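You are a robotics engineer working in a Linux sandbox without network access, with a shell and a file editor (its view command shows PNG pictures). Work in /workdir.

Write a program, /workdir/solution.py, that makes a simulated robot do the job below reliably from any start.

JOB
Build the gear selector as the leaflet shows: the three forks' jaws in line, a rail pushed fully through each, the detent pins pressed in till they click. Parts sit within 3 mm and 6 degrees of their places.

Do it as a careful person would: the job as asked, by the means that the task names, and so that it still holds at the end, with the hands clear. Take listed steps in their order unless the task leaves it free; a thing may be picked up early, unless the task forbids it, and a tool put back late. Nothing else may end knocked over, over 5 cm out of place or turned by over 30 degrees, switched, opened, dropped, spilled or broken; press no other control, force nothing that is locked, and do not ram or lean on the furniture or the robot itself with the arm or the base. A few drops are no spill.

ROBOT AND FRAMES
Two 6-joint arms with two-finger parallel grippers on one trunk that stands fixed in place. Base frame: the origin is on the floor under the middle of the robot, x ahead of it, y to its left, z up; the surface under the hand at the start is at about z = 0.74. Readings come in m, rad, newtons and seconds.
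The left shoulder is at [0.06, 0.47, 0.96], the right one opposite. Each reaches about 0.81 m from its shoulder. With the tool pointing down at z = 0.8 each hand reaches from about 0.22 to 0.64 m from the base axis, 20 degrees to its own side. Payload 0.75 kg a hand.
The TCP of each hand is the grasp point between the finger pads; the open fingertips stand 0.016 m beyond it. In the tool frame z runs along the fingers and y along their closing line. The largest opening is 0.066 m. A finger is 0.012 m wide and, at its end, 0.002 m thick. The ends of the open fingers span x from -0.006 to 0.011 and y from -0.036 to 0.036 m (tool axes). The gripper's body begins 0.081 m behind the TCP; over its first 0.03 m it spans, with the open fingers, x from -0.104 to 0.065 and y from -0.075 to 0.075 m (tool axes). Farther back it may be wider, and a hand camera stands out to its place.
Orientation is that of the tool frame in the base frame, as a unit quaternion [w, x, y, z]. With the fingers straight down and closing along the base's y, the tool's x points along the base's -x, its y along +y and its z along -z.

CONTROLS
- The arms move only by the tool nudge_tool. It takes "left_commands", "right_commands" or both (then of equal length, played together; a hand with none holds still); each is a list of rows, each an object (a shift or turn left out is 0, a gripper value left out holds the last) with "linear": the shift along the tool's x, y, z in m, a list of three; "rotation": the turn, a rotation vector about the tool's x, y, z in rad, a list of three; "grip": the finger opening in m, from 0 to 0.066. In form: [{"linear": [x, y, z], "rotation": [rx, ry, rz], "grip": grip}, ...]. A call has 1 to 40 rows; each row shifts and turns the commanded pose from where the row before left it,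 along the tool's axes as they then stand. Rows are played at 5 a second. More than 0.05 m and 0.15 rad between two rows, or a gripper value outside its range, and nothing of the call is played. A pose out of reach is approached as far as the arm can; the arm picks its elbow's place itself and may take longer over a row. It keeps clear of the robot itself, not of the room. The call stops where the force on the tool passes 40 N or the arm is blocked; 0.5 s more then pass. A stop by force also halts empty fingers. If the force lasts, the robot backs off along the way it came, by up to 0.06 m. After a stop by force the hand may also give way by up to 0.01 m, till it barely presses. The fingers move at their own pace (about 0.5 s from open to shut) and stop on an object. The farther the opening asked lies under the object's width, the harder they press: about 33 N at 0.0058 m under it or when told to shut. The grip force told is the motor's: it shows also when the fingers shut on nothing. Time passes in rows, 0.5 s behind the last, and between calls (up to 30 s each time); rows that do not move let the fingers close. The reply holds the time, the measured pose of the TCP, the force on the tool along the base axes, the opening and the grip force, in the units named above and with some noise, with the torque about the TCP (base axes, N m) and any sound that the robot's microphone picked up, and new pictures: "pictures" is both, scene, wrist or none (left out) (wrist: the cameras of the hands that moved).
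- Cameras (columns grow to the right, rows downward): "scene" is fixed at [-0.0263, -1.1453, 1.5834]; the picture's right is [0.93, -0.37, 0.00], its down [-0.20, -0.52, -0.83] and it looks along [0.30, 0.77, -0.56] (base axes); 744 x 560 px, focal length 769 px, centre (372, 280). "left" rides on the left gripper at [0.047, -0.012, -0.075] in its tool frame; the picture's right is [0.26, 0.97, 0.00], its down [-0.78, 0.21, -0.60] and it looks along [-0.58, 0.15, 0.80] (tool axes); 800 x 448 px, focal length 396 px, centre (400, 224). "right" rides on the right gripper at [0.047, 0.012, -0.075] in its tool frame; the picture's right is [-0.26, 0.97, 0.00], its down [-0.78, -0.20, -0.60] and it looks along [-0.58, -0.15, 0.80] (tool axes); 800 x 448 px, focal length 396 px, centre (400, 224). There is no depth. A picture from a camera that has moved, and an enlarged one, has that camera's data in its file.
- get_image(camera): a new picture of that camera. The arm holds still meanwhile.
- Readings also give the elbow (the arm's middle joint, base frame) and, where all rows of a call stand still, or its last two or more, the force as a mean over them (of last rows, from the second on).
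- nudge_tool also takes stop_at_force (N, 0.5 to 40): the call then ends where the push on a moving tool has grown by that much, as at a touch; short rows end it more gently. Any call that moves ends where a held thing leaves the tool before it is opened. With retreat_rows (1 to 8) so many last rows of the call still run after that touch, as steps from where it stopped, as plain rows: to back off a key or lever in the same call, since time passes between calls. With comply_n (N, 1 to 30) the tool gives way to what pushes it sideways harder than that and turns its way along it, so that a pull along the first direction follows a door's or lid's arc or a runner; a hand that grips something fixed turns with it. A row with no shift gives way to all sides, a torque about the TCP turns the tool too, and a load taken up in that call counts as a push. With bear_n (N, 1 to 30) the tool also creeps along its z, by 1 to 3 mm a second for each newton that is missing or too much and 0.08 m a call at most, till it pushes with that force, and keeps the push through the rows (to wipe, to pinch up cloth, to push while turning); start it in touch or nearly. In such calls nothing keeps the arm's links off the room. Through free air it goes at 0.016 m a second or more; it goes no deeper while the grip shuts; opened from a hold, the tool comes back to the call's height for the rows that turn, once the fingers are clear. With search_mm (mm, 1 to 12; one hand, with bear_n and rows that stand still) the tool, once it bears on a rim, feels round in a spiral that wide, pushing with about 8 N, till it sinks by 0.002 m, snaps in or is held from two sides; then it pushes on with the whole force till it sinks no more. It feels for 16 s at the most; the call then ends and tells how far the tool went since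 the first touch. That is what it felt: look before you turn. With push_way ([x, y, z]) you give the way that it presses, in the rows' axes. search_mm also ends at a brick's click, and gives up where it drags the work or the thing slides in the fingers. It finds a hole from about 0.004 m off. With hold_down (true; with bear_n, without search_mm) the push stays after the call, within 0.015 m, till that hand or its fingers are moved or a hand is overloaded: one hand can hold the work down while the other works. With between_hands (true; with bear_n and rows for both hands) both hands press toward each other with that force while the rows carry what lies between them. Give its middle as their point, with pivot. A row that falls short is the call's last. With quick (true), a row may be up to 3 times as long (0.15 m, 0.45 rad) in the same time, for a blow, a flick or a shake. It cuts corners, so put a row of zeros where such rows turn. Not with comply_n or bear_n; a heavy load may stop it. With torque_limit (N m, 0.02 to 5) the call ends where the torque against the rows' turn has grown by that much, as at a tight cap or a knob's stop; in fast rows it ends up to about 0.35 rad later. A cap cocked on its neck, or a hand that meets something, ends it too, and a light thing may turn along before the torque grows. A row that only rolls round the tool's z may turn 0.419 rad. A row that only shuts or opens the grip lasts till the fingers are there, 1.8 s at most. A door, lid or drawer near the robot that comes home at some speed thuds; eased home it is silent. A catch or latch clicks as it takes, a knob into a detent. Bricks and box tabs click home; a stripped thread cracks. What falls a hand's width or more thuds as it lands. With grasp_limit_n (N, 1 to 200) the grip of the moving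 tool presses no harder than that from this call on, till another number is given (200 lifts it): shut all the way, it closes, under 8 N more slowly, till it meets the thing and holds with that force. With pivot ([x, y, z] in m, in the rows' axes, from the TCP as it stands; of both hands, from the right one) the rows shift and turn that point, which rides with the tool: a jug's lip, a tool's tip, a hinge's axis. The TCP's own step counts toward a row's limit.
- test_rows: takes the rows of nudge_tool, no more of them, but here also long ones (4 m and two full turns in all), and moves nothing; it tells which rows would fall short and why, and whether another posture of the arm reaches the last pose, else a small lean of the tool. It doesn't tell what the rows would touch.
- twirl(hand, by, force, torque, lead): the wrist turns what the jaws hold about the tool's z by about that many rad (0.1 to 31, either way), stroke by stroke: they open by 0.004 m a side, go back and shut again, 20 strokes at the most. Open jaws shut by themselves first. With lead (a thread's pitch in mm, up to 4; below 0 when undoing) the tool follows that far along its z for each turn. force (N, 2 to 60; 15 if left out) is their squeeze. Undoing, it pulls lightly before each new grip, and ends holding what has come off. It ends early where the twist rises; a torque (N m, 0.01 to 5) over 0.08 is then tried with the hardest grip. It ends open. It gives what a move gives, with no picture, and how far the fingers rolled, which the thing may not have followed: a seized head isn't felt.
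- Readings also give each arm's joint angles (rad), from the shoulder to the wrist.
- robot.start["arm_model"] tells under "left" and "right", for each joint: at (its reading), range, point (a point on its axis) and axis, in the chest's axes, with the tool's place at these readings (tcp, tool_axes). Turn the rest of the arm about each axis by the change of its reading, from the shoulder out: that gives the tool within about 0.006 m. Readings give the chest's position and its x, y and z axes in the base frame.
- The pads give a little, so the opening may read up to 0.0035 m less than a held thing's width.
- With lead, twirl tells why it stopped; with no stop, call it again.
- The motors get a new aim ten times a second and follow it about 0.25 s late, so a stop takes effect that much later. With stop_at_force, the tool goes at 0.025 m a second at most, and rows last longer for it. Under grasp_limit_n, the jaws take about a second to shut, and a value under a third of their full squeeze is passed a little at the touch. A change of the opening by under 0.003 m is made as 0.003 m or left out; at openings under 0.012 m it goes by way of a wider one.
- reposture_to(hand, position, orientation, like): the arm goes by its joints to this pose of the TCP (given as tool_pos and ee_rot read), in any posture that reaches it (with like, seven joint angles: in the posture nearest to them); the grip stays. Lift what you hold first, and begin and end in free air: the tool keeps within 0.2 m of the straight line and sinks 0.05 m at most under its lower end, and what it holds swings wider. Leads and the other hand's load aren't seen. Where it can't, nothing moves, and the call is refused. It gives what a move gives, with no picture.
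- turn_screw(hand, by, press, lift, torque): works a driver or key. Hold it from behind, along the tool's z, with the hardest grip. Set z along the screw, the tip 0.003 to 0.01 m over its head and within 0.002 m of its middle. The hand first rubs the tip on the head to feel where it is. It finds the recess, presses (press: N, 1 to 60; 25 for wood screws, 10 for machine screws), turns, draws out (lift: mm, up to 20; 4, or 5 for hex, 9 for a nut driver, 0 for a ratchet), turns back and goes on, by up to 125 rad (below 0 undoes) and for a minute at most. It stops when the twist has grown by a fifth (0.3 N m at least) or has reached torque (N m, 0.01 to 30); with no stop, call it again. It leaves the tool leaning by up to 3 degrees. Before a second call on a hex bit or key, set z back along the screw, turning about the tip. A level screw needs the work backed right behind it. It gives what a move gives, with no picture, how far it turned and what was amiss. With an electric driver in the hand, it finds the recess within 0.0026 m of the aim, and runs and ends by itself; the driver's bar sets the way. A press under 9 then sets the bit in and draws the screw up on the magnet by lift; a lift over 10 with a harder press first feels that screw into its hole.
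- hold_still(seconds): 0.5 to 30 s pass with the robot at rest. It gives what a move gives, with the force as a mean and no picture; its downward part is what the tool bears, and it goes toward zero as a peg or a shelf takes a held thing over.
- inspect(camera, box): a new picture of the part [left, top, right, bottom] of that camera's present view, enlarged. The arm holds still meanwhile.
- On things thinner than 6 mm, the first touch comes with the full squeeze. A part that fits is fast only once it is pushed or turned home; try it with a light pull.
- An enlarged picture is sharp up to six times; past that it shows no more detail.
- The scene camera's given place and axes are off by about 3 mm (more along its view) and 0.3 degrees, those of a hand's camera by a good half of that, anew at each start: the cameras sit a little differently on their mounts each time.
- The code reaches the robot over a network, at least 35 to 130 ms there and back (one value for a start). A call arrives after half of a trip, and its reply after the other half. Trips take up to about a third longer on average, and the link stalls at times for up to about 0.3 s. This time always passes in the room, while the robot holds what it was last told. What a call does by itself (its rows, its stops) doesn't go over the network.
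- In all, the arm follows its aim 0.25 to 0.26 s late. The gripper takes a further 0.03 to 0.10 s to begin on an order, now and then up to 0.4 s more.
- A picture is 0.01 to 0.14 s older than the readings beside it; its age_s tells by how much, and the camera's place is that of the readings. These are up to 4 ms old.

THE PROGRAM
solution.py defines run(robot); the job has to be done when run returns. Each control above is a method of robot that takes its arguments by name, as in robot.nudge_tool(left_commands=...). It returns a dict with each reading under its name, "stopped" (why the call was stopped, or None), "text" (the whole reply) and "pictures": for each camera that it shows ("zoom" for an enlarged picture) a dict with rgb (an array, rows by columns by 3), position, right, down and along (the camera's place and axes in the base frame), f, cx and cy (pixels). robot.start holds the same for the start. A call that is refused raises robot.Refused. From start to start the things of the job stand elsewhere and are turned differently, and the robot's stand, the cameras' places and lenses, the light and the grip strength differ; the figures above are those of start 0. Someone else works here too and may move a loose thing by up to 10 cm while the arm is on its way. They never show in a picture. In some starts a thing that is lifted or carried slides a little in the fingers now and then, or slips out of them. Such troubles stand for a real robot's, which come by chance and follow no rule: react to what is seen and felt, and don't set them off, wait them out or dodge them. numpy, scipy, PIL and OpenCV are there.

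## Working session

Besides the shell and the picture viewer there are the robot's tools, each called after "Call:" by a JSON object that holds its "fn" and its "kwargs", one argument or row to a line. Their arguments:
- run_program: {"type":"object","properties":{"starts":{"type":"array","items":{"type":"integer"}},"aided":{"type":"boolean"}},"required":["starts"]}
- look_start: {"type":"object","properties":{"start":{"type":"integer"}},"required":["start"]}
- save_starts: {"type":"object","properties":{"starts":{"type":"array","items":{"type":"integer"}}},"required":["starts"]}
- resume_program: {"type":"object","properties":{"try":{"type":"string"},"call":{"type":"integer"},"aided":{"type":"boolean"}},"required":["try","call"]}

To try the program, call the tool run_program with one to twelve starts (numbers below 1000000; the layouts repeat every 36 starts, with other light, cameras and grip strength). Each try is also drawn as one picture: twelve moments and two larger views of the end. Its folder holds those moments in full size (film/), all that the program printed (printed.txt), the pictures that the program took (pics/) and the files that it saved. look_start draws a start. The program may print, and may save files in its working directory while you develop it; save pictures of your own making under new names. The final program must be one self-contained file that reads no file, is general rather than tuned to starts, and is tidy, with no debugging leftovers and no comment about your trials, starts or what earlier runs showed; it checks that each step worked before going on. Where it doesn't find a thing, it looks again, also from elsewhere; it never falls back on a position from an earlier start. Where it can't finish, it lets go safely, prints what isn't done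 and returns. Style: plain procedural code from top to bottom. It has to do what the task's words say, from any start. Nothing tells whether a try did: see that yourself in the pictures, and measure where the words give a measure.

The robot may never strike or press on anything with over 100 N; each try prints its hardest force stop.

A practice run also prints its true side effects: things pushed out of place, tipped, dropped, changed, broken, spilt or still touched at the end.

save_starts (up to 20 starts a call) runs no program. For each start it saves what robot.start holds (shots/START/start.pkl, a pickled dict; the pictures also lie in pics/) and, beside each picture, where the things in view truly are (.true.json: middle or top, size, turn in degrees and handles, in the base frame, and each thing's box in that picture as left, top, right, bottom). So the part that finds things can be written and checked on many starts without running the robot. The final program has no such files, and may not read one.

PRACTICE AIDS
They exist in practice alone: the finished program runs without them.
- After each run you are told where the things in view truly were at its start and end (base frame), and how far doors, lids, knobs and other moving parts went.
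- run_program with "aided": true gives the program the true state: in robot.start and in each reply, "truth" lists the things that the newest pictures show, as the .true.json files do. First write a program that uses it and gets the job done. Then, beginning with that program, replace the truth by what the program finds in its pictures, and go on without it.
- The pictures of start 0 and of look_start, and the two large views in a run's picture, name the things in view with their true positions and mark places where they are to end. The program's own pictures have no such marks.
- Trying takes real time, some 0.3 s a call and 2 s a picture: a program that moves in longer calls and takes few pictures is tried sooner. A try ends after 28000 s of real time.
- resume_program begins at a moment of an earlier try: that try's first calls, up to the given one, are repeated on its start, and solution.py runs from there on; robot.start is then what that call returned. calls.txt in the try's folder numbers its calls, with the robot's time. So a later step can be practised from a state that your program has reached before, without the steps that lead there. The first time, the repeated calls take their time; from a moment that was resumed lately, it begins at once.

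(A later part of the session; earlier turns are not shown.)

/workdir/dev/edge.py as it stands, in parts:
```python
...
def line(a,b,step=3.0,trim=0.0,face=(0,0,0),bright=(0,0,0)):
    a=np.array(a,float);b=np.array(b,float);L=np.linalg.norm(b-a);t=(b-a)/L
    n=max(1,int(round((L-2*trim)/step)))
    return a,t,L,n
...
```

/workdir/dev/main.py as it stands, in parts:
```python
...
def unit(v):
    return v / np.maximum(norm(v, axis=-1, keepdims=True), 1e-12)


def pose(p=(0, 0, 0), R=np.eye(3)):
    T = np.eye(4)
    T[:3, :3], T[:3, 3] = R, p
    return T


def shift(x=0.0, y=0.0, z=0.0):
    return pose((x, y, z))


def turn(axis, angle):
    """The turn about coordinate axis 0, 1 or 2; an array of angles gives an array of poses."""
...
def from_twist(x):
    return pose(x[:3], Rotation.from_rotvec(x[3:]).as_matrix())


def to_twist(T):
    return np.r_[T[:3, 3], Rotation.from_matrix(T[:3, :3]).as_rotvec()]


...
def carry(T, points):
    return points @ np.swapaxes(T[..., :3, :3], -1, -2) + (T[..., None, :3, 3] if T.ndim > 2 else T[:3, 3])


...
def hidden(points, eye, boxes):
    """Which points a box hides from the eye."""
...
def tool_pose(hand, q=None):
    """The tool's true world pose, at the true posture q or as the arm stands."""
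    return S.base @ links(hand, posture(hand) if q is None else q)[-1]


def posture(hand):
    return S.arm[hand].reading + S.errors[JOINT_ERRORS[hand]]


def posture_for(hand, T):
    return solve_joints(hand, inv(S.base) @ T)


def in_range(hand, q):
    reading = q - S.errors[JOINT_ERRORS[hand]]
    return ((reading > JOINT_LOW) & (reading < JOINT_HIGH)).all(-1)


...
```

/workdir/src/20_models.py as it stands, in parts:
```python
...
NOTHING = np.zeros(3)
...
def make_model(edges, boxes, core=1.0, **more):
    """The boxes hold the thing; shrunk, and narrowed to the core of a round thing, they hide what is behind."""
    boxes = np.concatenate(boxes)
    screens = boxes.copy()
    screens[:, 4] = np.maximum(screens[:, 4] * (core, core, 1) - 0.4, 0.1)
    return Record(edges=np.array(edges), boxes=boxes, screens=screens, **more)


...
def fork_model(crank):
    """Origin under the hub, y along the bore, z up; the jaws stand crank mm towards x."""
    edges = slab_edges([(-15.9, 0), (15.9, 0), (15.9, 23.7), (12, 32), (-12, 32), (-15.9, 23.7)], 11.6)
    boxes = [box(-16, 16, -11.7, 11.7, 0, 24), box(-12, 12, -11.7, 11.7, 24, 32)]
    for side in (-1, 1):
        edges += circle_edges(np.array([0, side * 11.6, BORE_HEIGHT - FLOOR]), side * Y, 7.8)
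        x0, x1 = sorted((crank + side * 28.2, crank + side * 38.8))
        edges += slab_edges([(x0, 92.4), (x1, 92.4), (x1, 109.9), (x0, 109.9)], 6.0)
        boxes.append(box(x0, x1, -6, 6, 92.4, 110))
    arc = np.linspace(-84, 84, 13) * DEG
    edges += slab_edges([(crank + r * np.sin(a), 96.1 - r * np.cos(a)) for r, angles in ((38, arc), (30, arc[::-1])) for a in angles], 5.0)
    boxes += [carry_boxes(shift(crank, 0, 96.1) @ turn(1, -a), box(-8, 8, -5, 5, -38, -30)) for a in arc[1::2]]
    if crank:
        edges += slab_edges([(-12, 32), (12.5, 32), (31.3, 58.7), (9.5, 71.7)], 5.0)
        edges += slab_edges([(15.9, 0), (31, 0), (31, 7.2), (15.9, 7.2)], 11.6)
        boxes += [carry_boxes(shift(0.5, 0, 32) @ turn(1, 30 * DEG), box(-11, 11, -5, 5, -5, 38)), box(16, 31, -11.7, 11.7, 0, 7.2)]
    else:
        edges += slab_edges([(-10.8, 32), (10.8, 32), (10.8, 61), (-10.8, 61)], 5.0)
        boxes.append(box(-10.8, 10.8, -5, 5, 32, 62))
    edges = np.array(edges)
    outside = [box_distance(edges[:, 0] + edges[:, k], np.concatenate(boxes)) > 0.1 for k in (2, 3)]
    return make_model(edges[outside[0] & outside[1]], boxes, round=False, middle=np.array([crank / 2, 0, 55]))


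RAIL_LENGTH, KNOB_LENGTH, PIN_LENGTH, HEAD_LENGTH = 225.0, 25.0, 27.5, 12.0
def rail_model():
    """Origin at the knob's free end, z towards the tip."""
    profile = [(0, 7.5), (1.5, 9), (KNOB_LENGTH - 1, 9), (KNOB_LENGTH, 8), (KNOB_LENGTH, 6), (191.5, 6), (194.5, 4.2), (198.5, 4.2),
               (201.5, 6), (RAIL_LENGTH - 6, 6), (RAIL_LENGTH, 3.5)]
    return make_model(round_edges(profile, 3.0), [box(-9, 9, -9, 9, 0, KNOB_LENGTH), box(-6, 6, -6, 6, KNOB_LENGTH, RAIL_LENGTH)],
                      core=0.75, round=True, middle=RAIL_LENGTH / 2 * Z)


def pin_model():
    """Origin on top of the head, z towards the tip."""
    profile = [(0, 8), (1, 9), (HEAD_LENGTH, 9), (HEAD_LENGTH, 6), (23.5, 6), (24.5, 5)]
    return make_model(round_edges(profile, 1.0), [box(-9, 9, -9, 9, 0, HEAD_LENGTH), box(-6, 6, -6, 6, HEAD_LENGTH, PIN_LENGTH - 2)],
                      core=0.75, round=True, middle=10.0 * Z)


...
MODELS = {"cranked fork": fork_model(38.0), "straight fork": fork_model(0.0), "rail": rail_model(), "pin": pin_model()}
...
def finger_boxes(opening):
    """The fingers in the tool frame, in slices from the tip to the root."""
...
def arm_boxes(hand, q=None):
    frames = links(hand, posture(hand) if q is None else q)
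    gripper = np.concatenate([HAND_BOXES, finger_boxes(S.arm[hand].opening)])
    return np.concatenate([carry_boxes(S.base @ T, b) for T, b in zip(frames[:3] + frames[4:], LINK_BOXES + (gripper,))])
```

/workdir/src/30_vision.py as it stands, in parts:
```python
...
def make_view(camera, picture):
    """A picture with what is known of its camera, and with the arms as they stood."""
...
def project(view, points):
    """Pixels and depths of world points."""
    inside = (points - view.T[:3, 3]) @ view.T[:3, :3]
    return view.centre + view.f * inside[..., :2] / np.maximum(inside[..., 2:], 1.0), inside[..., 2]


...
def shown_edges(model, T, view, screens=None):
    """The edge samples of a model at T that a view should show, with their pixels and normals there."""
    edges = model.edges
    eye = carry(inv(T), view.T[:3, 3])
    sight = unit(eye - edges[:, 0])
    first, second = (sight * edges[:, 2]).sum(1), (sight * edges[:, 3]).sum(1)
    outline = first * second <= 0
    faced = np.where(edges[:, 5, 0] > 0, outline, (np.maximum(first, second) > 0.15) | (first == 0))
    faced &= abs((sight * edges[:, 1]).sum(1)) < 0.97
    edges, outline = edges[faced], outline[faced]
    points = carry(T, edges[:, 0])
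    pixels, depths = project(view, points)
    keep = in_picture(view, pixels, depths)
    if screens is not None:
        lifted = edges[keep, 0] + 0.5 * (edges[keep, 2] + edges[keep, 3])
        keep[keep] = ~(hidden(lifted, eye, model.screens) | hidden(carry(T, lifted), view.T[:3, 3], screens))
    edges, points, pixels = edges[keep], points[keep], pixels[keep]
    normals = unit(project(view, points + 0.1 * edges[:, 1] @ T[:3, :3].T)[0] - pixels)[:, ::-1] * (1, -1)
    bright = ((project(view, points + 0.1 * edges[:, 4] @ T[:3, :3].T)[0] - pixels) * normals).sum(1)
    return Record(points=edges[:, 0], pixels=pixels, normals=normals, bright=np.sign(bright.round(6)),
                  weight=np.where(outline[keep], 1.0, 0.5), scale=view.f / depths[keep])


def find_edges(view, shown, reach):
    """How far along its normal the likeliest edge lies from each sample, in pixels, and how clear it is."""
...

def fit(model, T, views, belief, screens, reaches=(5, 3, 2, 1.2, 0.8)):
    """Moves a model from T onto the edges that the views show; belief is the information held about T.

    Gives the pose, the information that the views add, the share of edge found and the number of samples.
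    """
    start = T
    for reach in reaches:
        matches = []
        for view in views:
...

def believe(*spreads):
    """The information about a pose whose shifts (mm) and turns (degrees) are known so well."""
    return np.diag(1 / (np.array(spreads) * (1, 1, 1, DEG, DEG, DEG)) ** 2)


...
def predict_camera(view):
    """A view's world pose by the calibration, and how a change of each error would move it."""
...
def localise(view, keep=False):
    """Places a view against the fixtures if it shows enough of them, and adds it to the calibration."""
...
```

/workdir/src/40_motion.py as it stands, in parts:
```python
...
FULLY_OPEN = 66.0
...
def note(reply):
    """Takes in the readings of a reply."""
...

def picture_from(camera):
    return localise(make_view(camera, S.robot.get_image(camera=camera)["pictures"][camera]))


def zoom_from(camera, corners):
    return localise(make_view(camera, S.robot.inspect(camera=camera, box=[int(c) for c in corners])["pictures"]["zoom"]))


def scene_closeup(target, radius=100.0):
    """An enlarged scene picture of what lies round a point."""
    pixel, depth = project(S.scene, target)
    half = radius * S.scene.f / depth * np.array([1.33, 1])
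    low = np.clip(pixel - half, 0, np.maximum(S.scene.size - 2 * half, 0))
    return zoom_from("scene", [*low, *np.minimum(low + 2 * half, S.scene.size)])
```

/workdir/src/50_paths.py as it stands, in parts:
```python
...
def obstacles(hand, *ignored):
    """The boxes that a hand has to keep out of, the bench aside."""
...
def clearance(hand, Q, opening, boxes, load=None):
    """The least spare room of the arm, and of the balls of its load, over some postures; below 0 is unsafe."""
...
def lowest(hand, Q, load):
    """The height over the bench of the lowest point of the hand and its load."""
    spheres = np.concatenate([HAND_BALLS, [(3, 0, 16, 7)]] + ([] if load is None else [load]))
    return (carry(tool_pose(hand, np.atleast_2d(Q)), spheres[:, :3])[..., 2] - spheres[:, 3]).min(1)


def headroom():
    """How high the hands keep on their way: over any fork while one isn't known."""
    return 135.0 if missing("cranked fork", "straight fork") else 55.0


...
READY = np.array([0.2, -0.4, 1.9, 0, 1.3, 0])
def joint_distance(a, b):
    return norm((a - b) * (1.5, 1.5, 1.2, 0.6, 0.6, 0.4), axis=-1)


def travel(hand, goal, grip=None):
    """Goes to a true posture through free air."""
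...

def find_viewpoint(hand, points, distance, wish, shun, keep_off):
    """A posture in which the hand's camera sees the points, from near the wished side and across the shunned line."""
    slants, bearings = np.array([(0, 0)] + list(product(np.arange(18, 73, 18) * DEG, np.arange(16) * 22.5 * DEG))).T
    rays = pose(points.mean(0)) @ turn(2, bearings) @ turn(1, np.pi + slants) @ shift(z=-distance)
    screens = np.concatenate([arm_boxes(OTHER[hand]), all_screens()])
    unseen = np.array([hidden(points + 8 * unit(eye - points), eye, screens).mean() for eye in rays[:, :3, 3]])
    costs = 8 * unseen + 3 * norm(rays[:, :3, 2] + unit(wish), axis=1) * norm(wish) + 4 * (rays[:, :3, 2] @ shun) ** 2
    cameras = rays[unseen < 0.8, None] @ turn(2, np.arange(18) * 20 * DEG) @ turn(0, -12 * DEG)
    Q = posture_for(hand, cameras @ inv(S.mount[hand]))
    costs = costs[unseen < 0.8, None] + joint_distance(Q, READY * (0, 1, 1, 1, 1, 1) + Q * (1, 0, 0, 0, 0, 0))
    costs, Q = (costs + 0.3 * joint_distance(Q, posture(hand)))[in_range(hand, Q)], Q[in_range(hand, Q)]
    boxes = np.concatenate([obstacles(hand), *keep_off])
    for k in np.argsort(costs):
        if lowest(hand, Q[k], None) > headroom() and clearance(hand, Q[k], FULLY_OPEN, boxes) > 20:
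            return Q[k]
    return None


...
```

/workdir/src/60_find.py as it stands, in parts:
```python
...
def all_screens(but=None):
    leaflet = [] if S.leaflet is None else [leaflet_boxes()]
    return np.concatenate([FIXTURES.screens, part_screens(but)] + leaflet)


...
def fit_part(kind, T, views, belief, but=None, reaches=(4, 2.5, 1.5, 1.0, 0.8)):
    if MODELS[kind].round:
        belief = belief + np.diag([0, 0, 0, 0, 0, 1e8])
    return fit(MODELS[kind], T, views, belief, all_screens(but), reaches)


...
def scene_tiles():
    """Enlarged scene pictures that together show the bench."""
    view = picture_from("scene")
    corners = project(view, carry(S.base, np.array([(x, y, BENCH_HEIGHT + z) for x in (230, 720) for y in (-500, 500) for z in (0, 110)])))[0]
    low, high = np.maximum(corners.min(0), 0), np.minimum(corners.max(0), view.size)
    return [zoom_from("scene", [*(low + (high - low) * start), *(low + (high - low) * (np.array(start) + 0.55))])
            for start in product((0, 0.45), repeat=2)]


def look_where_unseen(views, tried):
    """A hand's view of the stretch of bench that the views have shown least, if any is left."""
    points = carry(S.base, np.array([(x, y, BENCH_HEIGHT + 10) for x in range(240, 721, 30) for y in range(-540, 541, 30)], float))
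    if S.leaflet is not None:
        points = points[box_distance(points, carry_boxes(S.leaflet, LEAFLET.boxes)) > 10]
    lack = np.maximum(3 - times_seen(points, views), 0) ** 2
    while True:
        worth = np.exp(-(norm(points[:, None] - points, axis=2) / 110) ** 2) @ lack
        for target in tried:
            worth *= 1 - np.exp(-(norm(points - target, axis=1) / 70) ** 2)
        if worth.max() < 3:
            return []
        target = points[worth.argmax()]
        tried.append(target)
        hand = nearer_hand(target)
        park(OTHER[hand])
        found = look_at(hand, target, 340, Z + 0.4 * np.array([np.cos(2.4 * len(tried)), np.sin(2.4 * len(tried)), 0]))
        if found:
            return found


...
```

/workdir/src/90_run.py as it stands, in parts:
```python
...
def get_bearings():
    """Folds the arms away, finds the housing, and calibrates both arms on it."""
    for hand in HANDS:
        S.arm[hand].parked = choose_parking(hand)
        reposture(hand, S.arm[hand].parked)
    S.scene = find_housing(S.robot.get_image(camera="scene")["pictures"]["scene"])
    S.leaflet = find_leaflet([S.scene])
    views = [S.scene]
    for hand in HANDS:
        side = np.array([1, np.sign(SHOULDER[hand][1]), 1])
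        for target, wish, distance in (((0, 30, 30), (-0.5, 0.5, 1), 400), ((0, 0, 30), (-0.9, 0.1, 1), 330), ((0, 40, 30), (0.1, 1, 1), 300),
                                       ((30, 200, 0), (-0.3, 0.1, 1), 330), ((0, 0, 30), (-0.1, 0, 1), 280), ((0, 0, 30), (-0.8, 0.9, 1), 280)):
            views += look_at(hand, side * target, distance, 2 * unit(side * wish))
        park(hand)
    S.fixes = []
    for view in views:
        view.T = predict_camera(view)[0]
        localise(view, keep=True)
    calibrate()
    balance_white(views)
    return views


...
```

View /workdir/tmp/a.png

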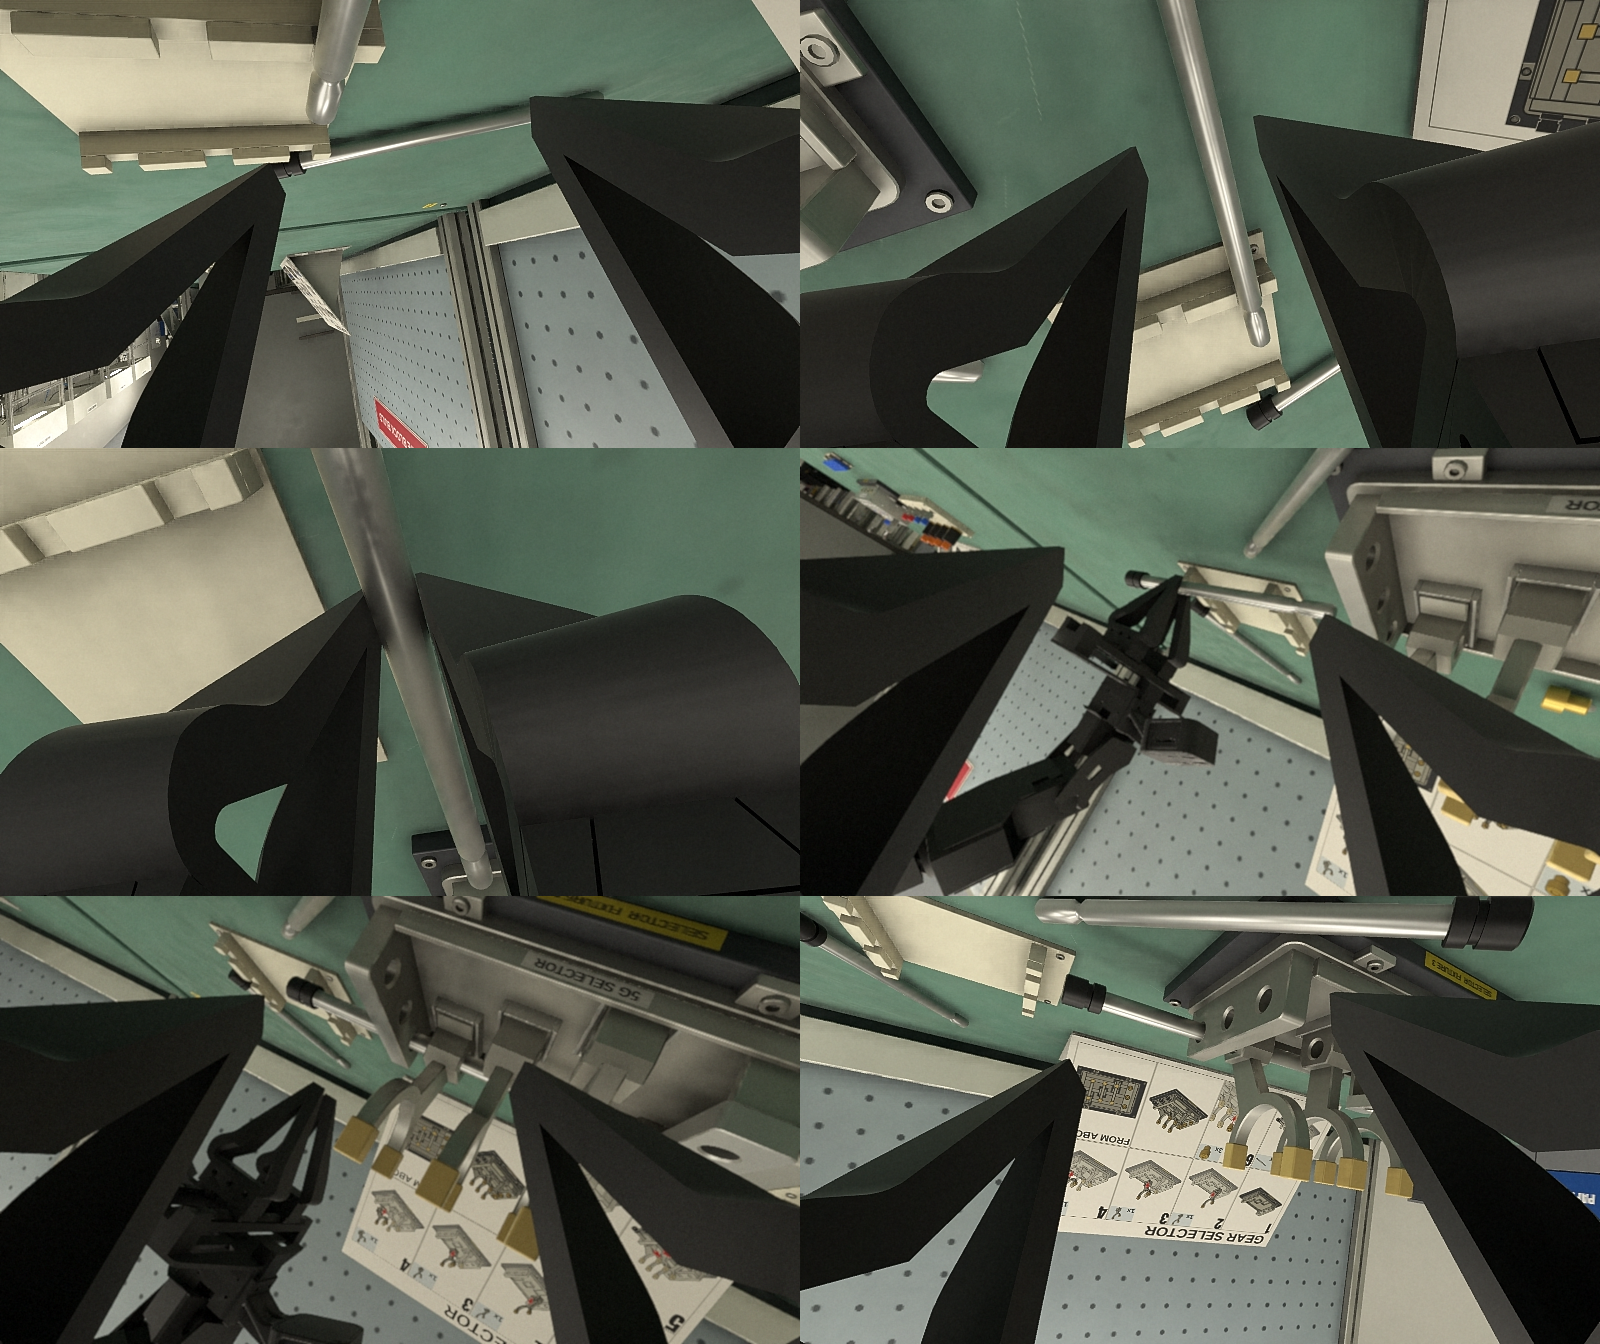

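```bash
cd /workdir; python - <<'E'
s=open('src/30_vision.py').read()
s=s.replace('''        view.T = predict_camera(view)[0]
        view.arms = np.concatenate([arm_boxes(hand) for hand in HANDS])
''','''        view.T, view.tools = predict_camera(view)[0], {hand: tool_pose(hand) for hand in HANDS}
        view.arms = np.concatenate([arm_boxes(hand) for hand in HANDS])
        view.arms[:, 4] += 1.5
''')
s=s.replace('''    bright = ((project(view, points + 0.1 * edges[:, 4] @ T[:3, :3].T)[0] - pixels) * normals).sum(1)
    return Record(points=edges[:, 0], pixels=pixels, normals=normals, bright=np.sign(bright.round(6)),
                  weight=np.where(outline[keep], 1.0, 0.5), scale=view.f / depths[keep])
''','''    bright, outward = (np.sign(((project(view, points + 0.1 * side @ T[:3, :3].T)[0] - pixels) * normals).sum(1).round(6))
                       for side in (edges[:, 4], edges[:, 2] + edges[:, 3]))
    return Record(points=edges[:, 0], pixels=pixels, normals=normals, bright=bright, outward=outward * outline[keep],
                  weight=np.where(outline[keep], 1.0, 0.5), scale=view.f / depths[keep])
''')
a=s.index('def fit('); b=s.index('def believe(')
s=s[:a]+'''def fit(model, T, views, belief, screens, reaches, slack=0.01):
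    """Moves a model from T onto the edges that the views show; belief is the information held about T.

    Each view may be off sideways by about the slack, and may show things a little fat or thin. Gives the
    pose, the information that the views add, and for each view the edge found and the edge looked for.
    """
    start, faults = T, np.zeros((len(views), 3))
    information, found, sought = np.zeros((6, 6)), np.zeros(len(views)), np.zeros(len(views))
    for reach in reaches:
        matches = []
        for k, view in enumerate(views):
            shown = shown_edges(model, T, view, np.concatenate([screens, view.arms]))
            if len(shown.points) >= 8:
                shown.effects = np.c_[shown.normals, shown.outward] * shown.scale[:, None]
                shown.pixels = shown.pixels + (shown.effects @ faults[k])[:, None] * shown.normals
                shown.reach = max(2.5, reach * np.median(shown.scale))
                offsets, shown.clear = find_edges(view, shown, shown.reach)
                matches.append((k, shown, (shown.pixels * shown.normals).sum(1) + offsets))
        for _ in range(3):
            information, pull, found, sought, ties = np.zeros((6, 6)), np.zeros(6), 0 * found, 0 * sought, []
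            for k, shown, target in matches:
                into = inv(views[k].T) @ T
                inside = carry(into, shown.points)
                flat = inside[:, :2] / inside[:, 2:]
                miss = target - ((views[k].centre + views[k].f * flat) * shown.normals).sum(1)
                slope = views[k].f / inside[:, 2:] * np.c_[shown.normals, -(shown.normals * flat).sum(1)] @ into[:3, :3]
                J = np.c_[slope, np.cross(shown.points, slope), shown.effects]
                rest = (miss - shown.effects @ faults[k]) / shown.reach
                weight = shown.weight * shown.clear / (1 + (rest / 0.3) ** 2)
                weight *= min(1, 40 / max(weight.sum(), 1)) / (0.5 ** 2 + (0.25 * shown.scale) ** 2)
                A = J.T @ (np.c_[J, miss] * weight[:, None])
                tie = np.linalg.solve(A[6:, 6:9] + np.diag(np.array([slack, slack, 0.15]) ** -2), np.delete(A[6:], (6, 7, 8), 1))
                information += A[:6, :6] - A[:6, 6:9] @ tie[:, :6]
                pull += A[:6, 9] - A[:6, 6:9] @ tie[:, 6]
                found[k], sought[k] = shown.weight @ (shown.clear * np.exp(-0.5 * (rest / 0.45) ** 2)), shown.weight.sum()
                ties.append((k, tie))
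            step = np.linalg.solve(information + belief, pull + belief @ to_twist(inv(T) @ start))
            T = T @ from_twist(step)
            for k, tie in ties:
                faults[k] = tie @ np.r_[-step, 1]
    return Record(T=T, information=information, found=found, sought=sought, count=sought.sum(),
                  quality=found.sum() / max(sought.sum(), 1))


'''+s[b:]
open('src/30_vision.py','w').write(s)

s=open('src/40_motion.py').read()
a=s.index('def picture_from(')
s=s[:a]+'''def picture_from(camera):
    note(S.robot.hold_still(seconds=0.5))
    return localise(make_view(camera, S.robot.get_image(camera=camera)["pictures"][camera]))


def enlarge(view, corners):
    """An enlarged part of what a camera shows, which has just given this view."""
    zoom = make_view(view.camera, S.robot.inspect(camera=view.camera, box=[int(c) for c in corners])["pictures"]["zoom"])
    zoom.T = view.T @ inv(view.told) @ zoom.told
    return zoom


def close_views(camera, part):
    """A camera's enlarged views of those details of a part that it should see."""
    view, model, views = picture_from(camera), MODELS[part.kind], []
    shown = shown_edges(model, part.T, view, np.concatenate([view.arms, all_screens(part)]))
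    for middle, radius in model.details:
        pixel, depth = project(view, carry(part.T, middle))
        if depth < 25 or (norm(shown.points - middle, axis=1) < radius).sum() < 10:
            continue
        half = view.size * np.clip(radius * view.f / depth / view.size[1], 1 / 12, 1 / 2)
        low = np.clip(pixel - half, 0, view.size - 2 * half)
        if half[1] < 0.4 * view.size[1]:
            views.append(enlarge(view, [*low, *(low + 2 * half)]))
        elif not any(view is other for other in views):
            views.append(view)
    return views


'''
open('src/40_motion.py','w').write(s)

s=open('src/20_models.py').read()
s=s.replace('''    return make_model(edges[outside[0] & outside[1]], boxes, round=False, middle=np.array([crank / 2, 0, 55]))''',
'''    middle = np.array([crank * 0.7, 0, 58])
    return make_model(edges[outside[0] & outside[1]], boxes, round=False, middle=middle, key=NOTHING, details=[(middle, 72)])''')
s=s.replace('''core=0.75, round=True, middle=RAIL_LENGTH / 2 * Z)''','''core=0.75, round=True, middle=RAIL_LENGTH / 2 * Z, key=RAIL_LENGTH * Z, details=[(32 * Z, 45), (193 * Z, 45)])''')
s=s.replace('''core=0.75, round=True, middle=10.0 * Z)''','''core=0.75, round=True, middle=10.0 * Z, key=PIN_LENGTH * Z, details=[(12 * Z, 30)])''')
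s=s.replace('''    """The boxes hold the thing; shrunk, and narrowed to the core of a round thing, they hide what is behind."""''','''    """The boxes hold the thing; shrunk, and narrowed to the core of a round thing, they hide what is behind.

    A part also has a middle, a key point that goes in first, and details (place, radius) worth a close look.
    """''')
open('src/20_models.py','w').write(s)

s=open('src/60_find.py').read()
s=s.replace("return fit(MODELS[kind], T, views, belief, all_screens(but), reaches)","return fit(MODELS[kind], T, views, belief, all_screens(but), reaches, slack=0.35)")
s=s.replace('''    return [zoom_from("scene", [*(low + (high - low) * start), *(low + (high - low) * (np.array(start) + 0.55))])''','''    return [enlarge(view, [*(low + (high - low) * start), *(low + (high - low) * (np.array(start) + 0.55))])''')
s=s.replace('''        found = look_at(hand, target, 340, Z + 0.4 * np.array([np.cos(2.4 * len(tried)), np.sin(2.4 * len(tried)), 0]))
        if found:
            return found
''','''        if look_at(hand, target, 340, Z + 0.4 * np.array([np.cos(2.4 * len(tried)), np.sin(2.4 * len(tried)), 0])):
            return [picture_from(hand)]
''')
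open('src/60_find.py','w').write(s)

s=open('src/50_paths.py').read()
a=s.index('def find_viewpoint(')
s=s[:a]+'''def blocked_for(hand, points):
    """Which points, given in the frame of a hand's camera, are out of its picture or behind its open fingers."""
    picture = S.robot.start["pictures"][hand]
    grid = np.stack(np.meshgrid(np.arange(-1, 1.01, 0.04), np.arange(-0.6, 0.61, 0.04), [1.0], indexing="ij"), -1)[:, :, 0]
    fingers = finger_boxes(FULLY_OPEN)
    fingers[:, 4] += 4
    blocked = hidden(carry(S.mount[hand], 200 * grid.reshape(-1, 3)), S.mount[hand][:3, 3], fingers).reshape(grid.shape[:2])
    blocked |= (abs(grid[..., :2]) * picture["f"] > np.array([picture["cx"], picture["cy"]]) - 25).any(-1)
    cells = np.clip((points[..., :2] / np.maximum(points[..., 2:], 1) - grid[0, 0, :2]) / 0.04 + 0.5, 0, np.array(blocked.shape) - 1).astype(int)
    return blocked[cells[..., 0], cells[..., 1]]


def find_viewpoint(hand, points, distance, wish, shun, keep_off, but):
    """A posture in which the hand's camera sees the points, from near the wished side and across the shunned line."""
    slants, bearings = np.array([(0, 0)] + list(product(np.arange(18, 73, 18) * DEG, np.arange(16) * 22.5 * DEG))).T
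    rays = pose(points.mean(0)) @ turn(2, bearings) @ turn(1, np.pi + slants) @ shift(z=-distance)
    screens = np.concatenate([arm_boxes(OTHER[hand]), all_screens(but)])
    unseen = np.array([hidden(points + 3 * unit(eye - points), eye, screens) for eye in rays[:, :3, 3]])
    aims = np.concatenate([turn(2, np.arange(18) * 20 * DEG) @ turn(0, tilt * DEG) for tilt in (-9, -19)])
    cameras = rays[:, None] @ aims
    unseen = (unseen[:, None] | blocked_for(hand, carry(inv(cameras), points))).mean(-1)
    Q = posture_for(hand, cameras @ inv(S.mount[hand]))
    costs = (3 * norm(rays[:, :3, 2] + unit(wish), axis=1) * norm(wish) + 4 * (rays[:, :3, 2] @ shun) ** 2)[:, None] + 8 * unseen
    costs += joint_distance(Q, READY * (0, 1, 1, 1, 1, 1) + Q * (1, 0, 0, 0, 0, 0)) + 0.3 * joint_distance(Q, posture(hand))
    useful = in_range(hand, Q) & (unseen < 0.75)
    boxes = np.concatenate([obstacles(hand), *keep_off])
    for q in Q[useful][np.argsort(costs[useful])]:
        if lowest(hand, q, None) > headroom() and clearance(hand, q, FULLY_OPEN, boxes) > 20:
            return q
    return None


def look_at(hand, points, distance, wish=NOTHING, shun=NOTHING, keep_off=(), but=None):
    """Brings the empty hand's camera to bear on some points, and tells whether it could."""
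    for farther in (1, 1.35):
        goal = find_viewpoint(hand, np.atleast_2d(points).astype(float), farther * distance, np.asarray(wish, float), shun, keep_off, but)
        if goal is not None:
            travel(hand, goal, FULLY_OPEN)
            return True
    return False


'''
open('src/50_paths.py','w').write(s)

s=open('src/90_run.py').read()
s=s.replace('''            views += look_at(hand, side * target, distance, 2 * unit(side * wish))
''','''            if look_at(hand, side * target, distance, 2 * unit(side * wish)):
                views.append(picture_from(hand))
''')
open('src/90_run.py','w').write(s)
E
grep -n "middle" src/*.py | grep -v "middles\|def circle\|middle +" | cut -c1-170
```

```text
src/10_base.py:4:the middle of the black plate, y runs along the rails towards the pin holes, z is up. The housing and the
src/10_base.py:80:    """One box as a set of boxes. Each has five rows: its three axes, its middle, its half sizes."""
src/10_base.py:110:    middle, half = -start / way, boxes[:, 4] / abs(way)
src/20_models.py:57:    A part also has a middle, a key point that goes in first, and details (place, radius) worth a close look.
src/20_models.py:145:    middle = np.array([crank * 0.7, 0, 58])
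src/20_models.py:146:    return make_model(edges[outside[0] & outside[1]], boxes, round=False, middle=middle, key=NOTHING, details=[(middle, 72)])
src/20_models.py:157:                      core=0.75, round=True, middle=RAIL_LENGTH / 2 * Z, key=RAIL_LENGTH * Z, details=[(32 * Z, 45), (193 * Z, 45)])
src/20_models.py:164:                      core=0.75, round=True, middle=10.0 * Z, key=PIN_LENGTH * Z, details=[(12 * Z, 30)])
src/20_models.py:168:    """Origin in the middle of the card's lower edge, x away from the reader."""
src/30_vision.py:206:            middle = shown.pixels.mean(0)
src/30_vision.py:208:            swing = np.cross(pixel_rays(view, moved), pixel_rays(view, middle)) @ view.T[:3, :3]
src/40_motion.py:179:    for middle, radius in model.details:
src/40_motion.py:180:        pixel, depth = project(view, carry(part.T, middle))
src/40_motion.py:181:        if depth < 25 or (norm(shown.points - middle, axis=1) < radius).sum() < 10:
src/60_find.py:62:            line = rays_down_to(view, middle, np.arange(3.0, 130.0, 2.0))
src/60_find.py:167:def middle_of(part):
src/60_find.py:168:    return carry(part.T, MODELS[part.kind].middle)
src/60_find.py:185:            if part.quality > GOOD_FIT and missing(part.kind) and unexplained(spot) and unexplained(middle_of(part)):
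src/70_plan.py:143:        T = pose(spot) @ turn(2, random.uniform(0, 2 * np.pi)) @ pose(-carry(T, MODELS[kind].middle) * (1, 1, 0)) @ T
src/80_steps.py:20:    S.last_seen = middle_of(part)
src/80_steps.py:82:    views = [picture_from(hand), scene_closeup(middle_of(part), 70 + norm(MODELS[kind].middle) / 2)]
src/80_steps.py:111:    views = [scene_closeup(middle_of(part), 70 + norm(MODELS[part.kind].middle) / 2), picture_from(hand)]
```

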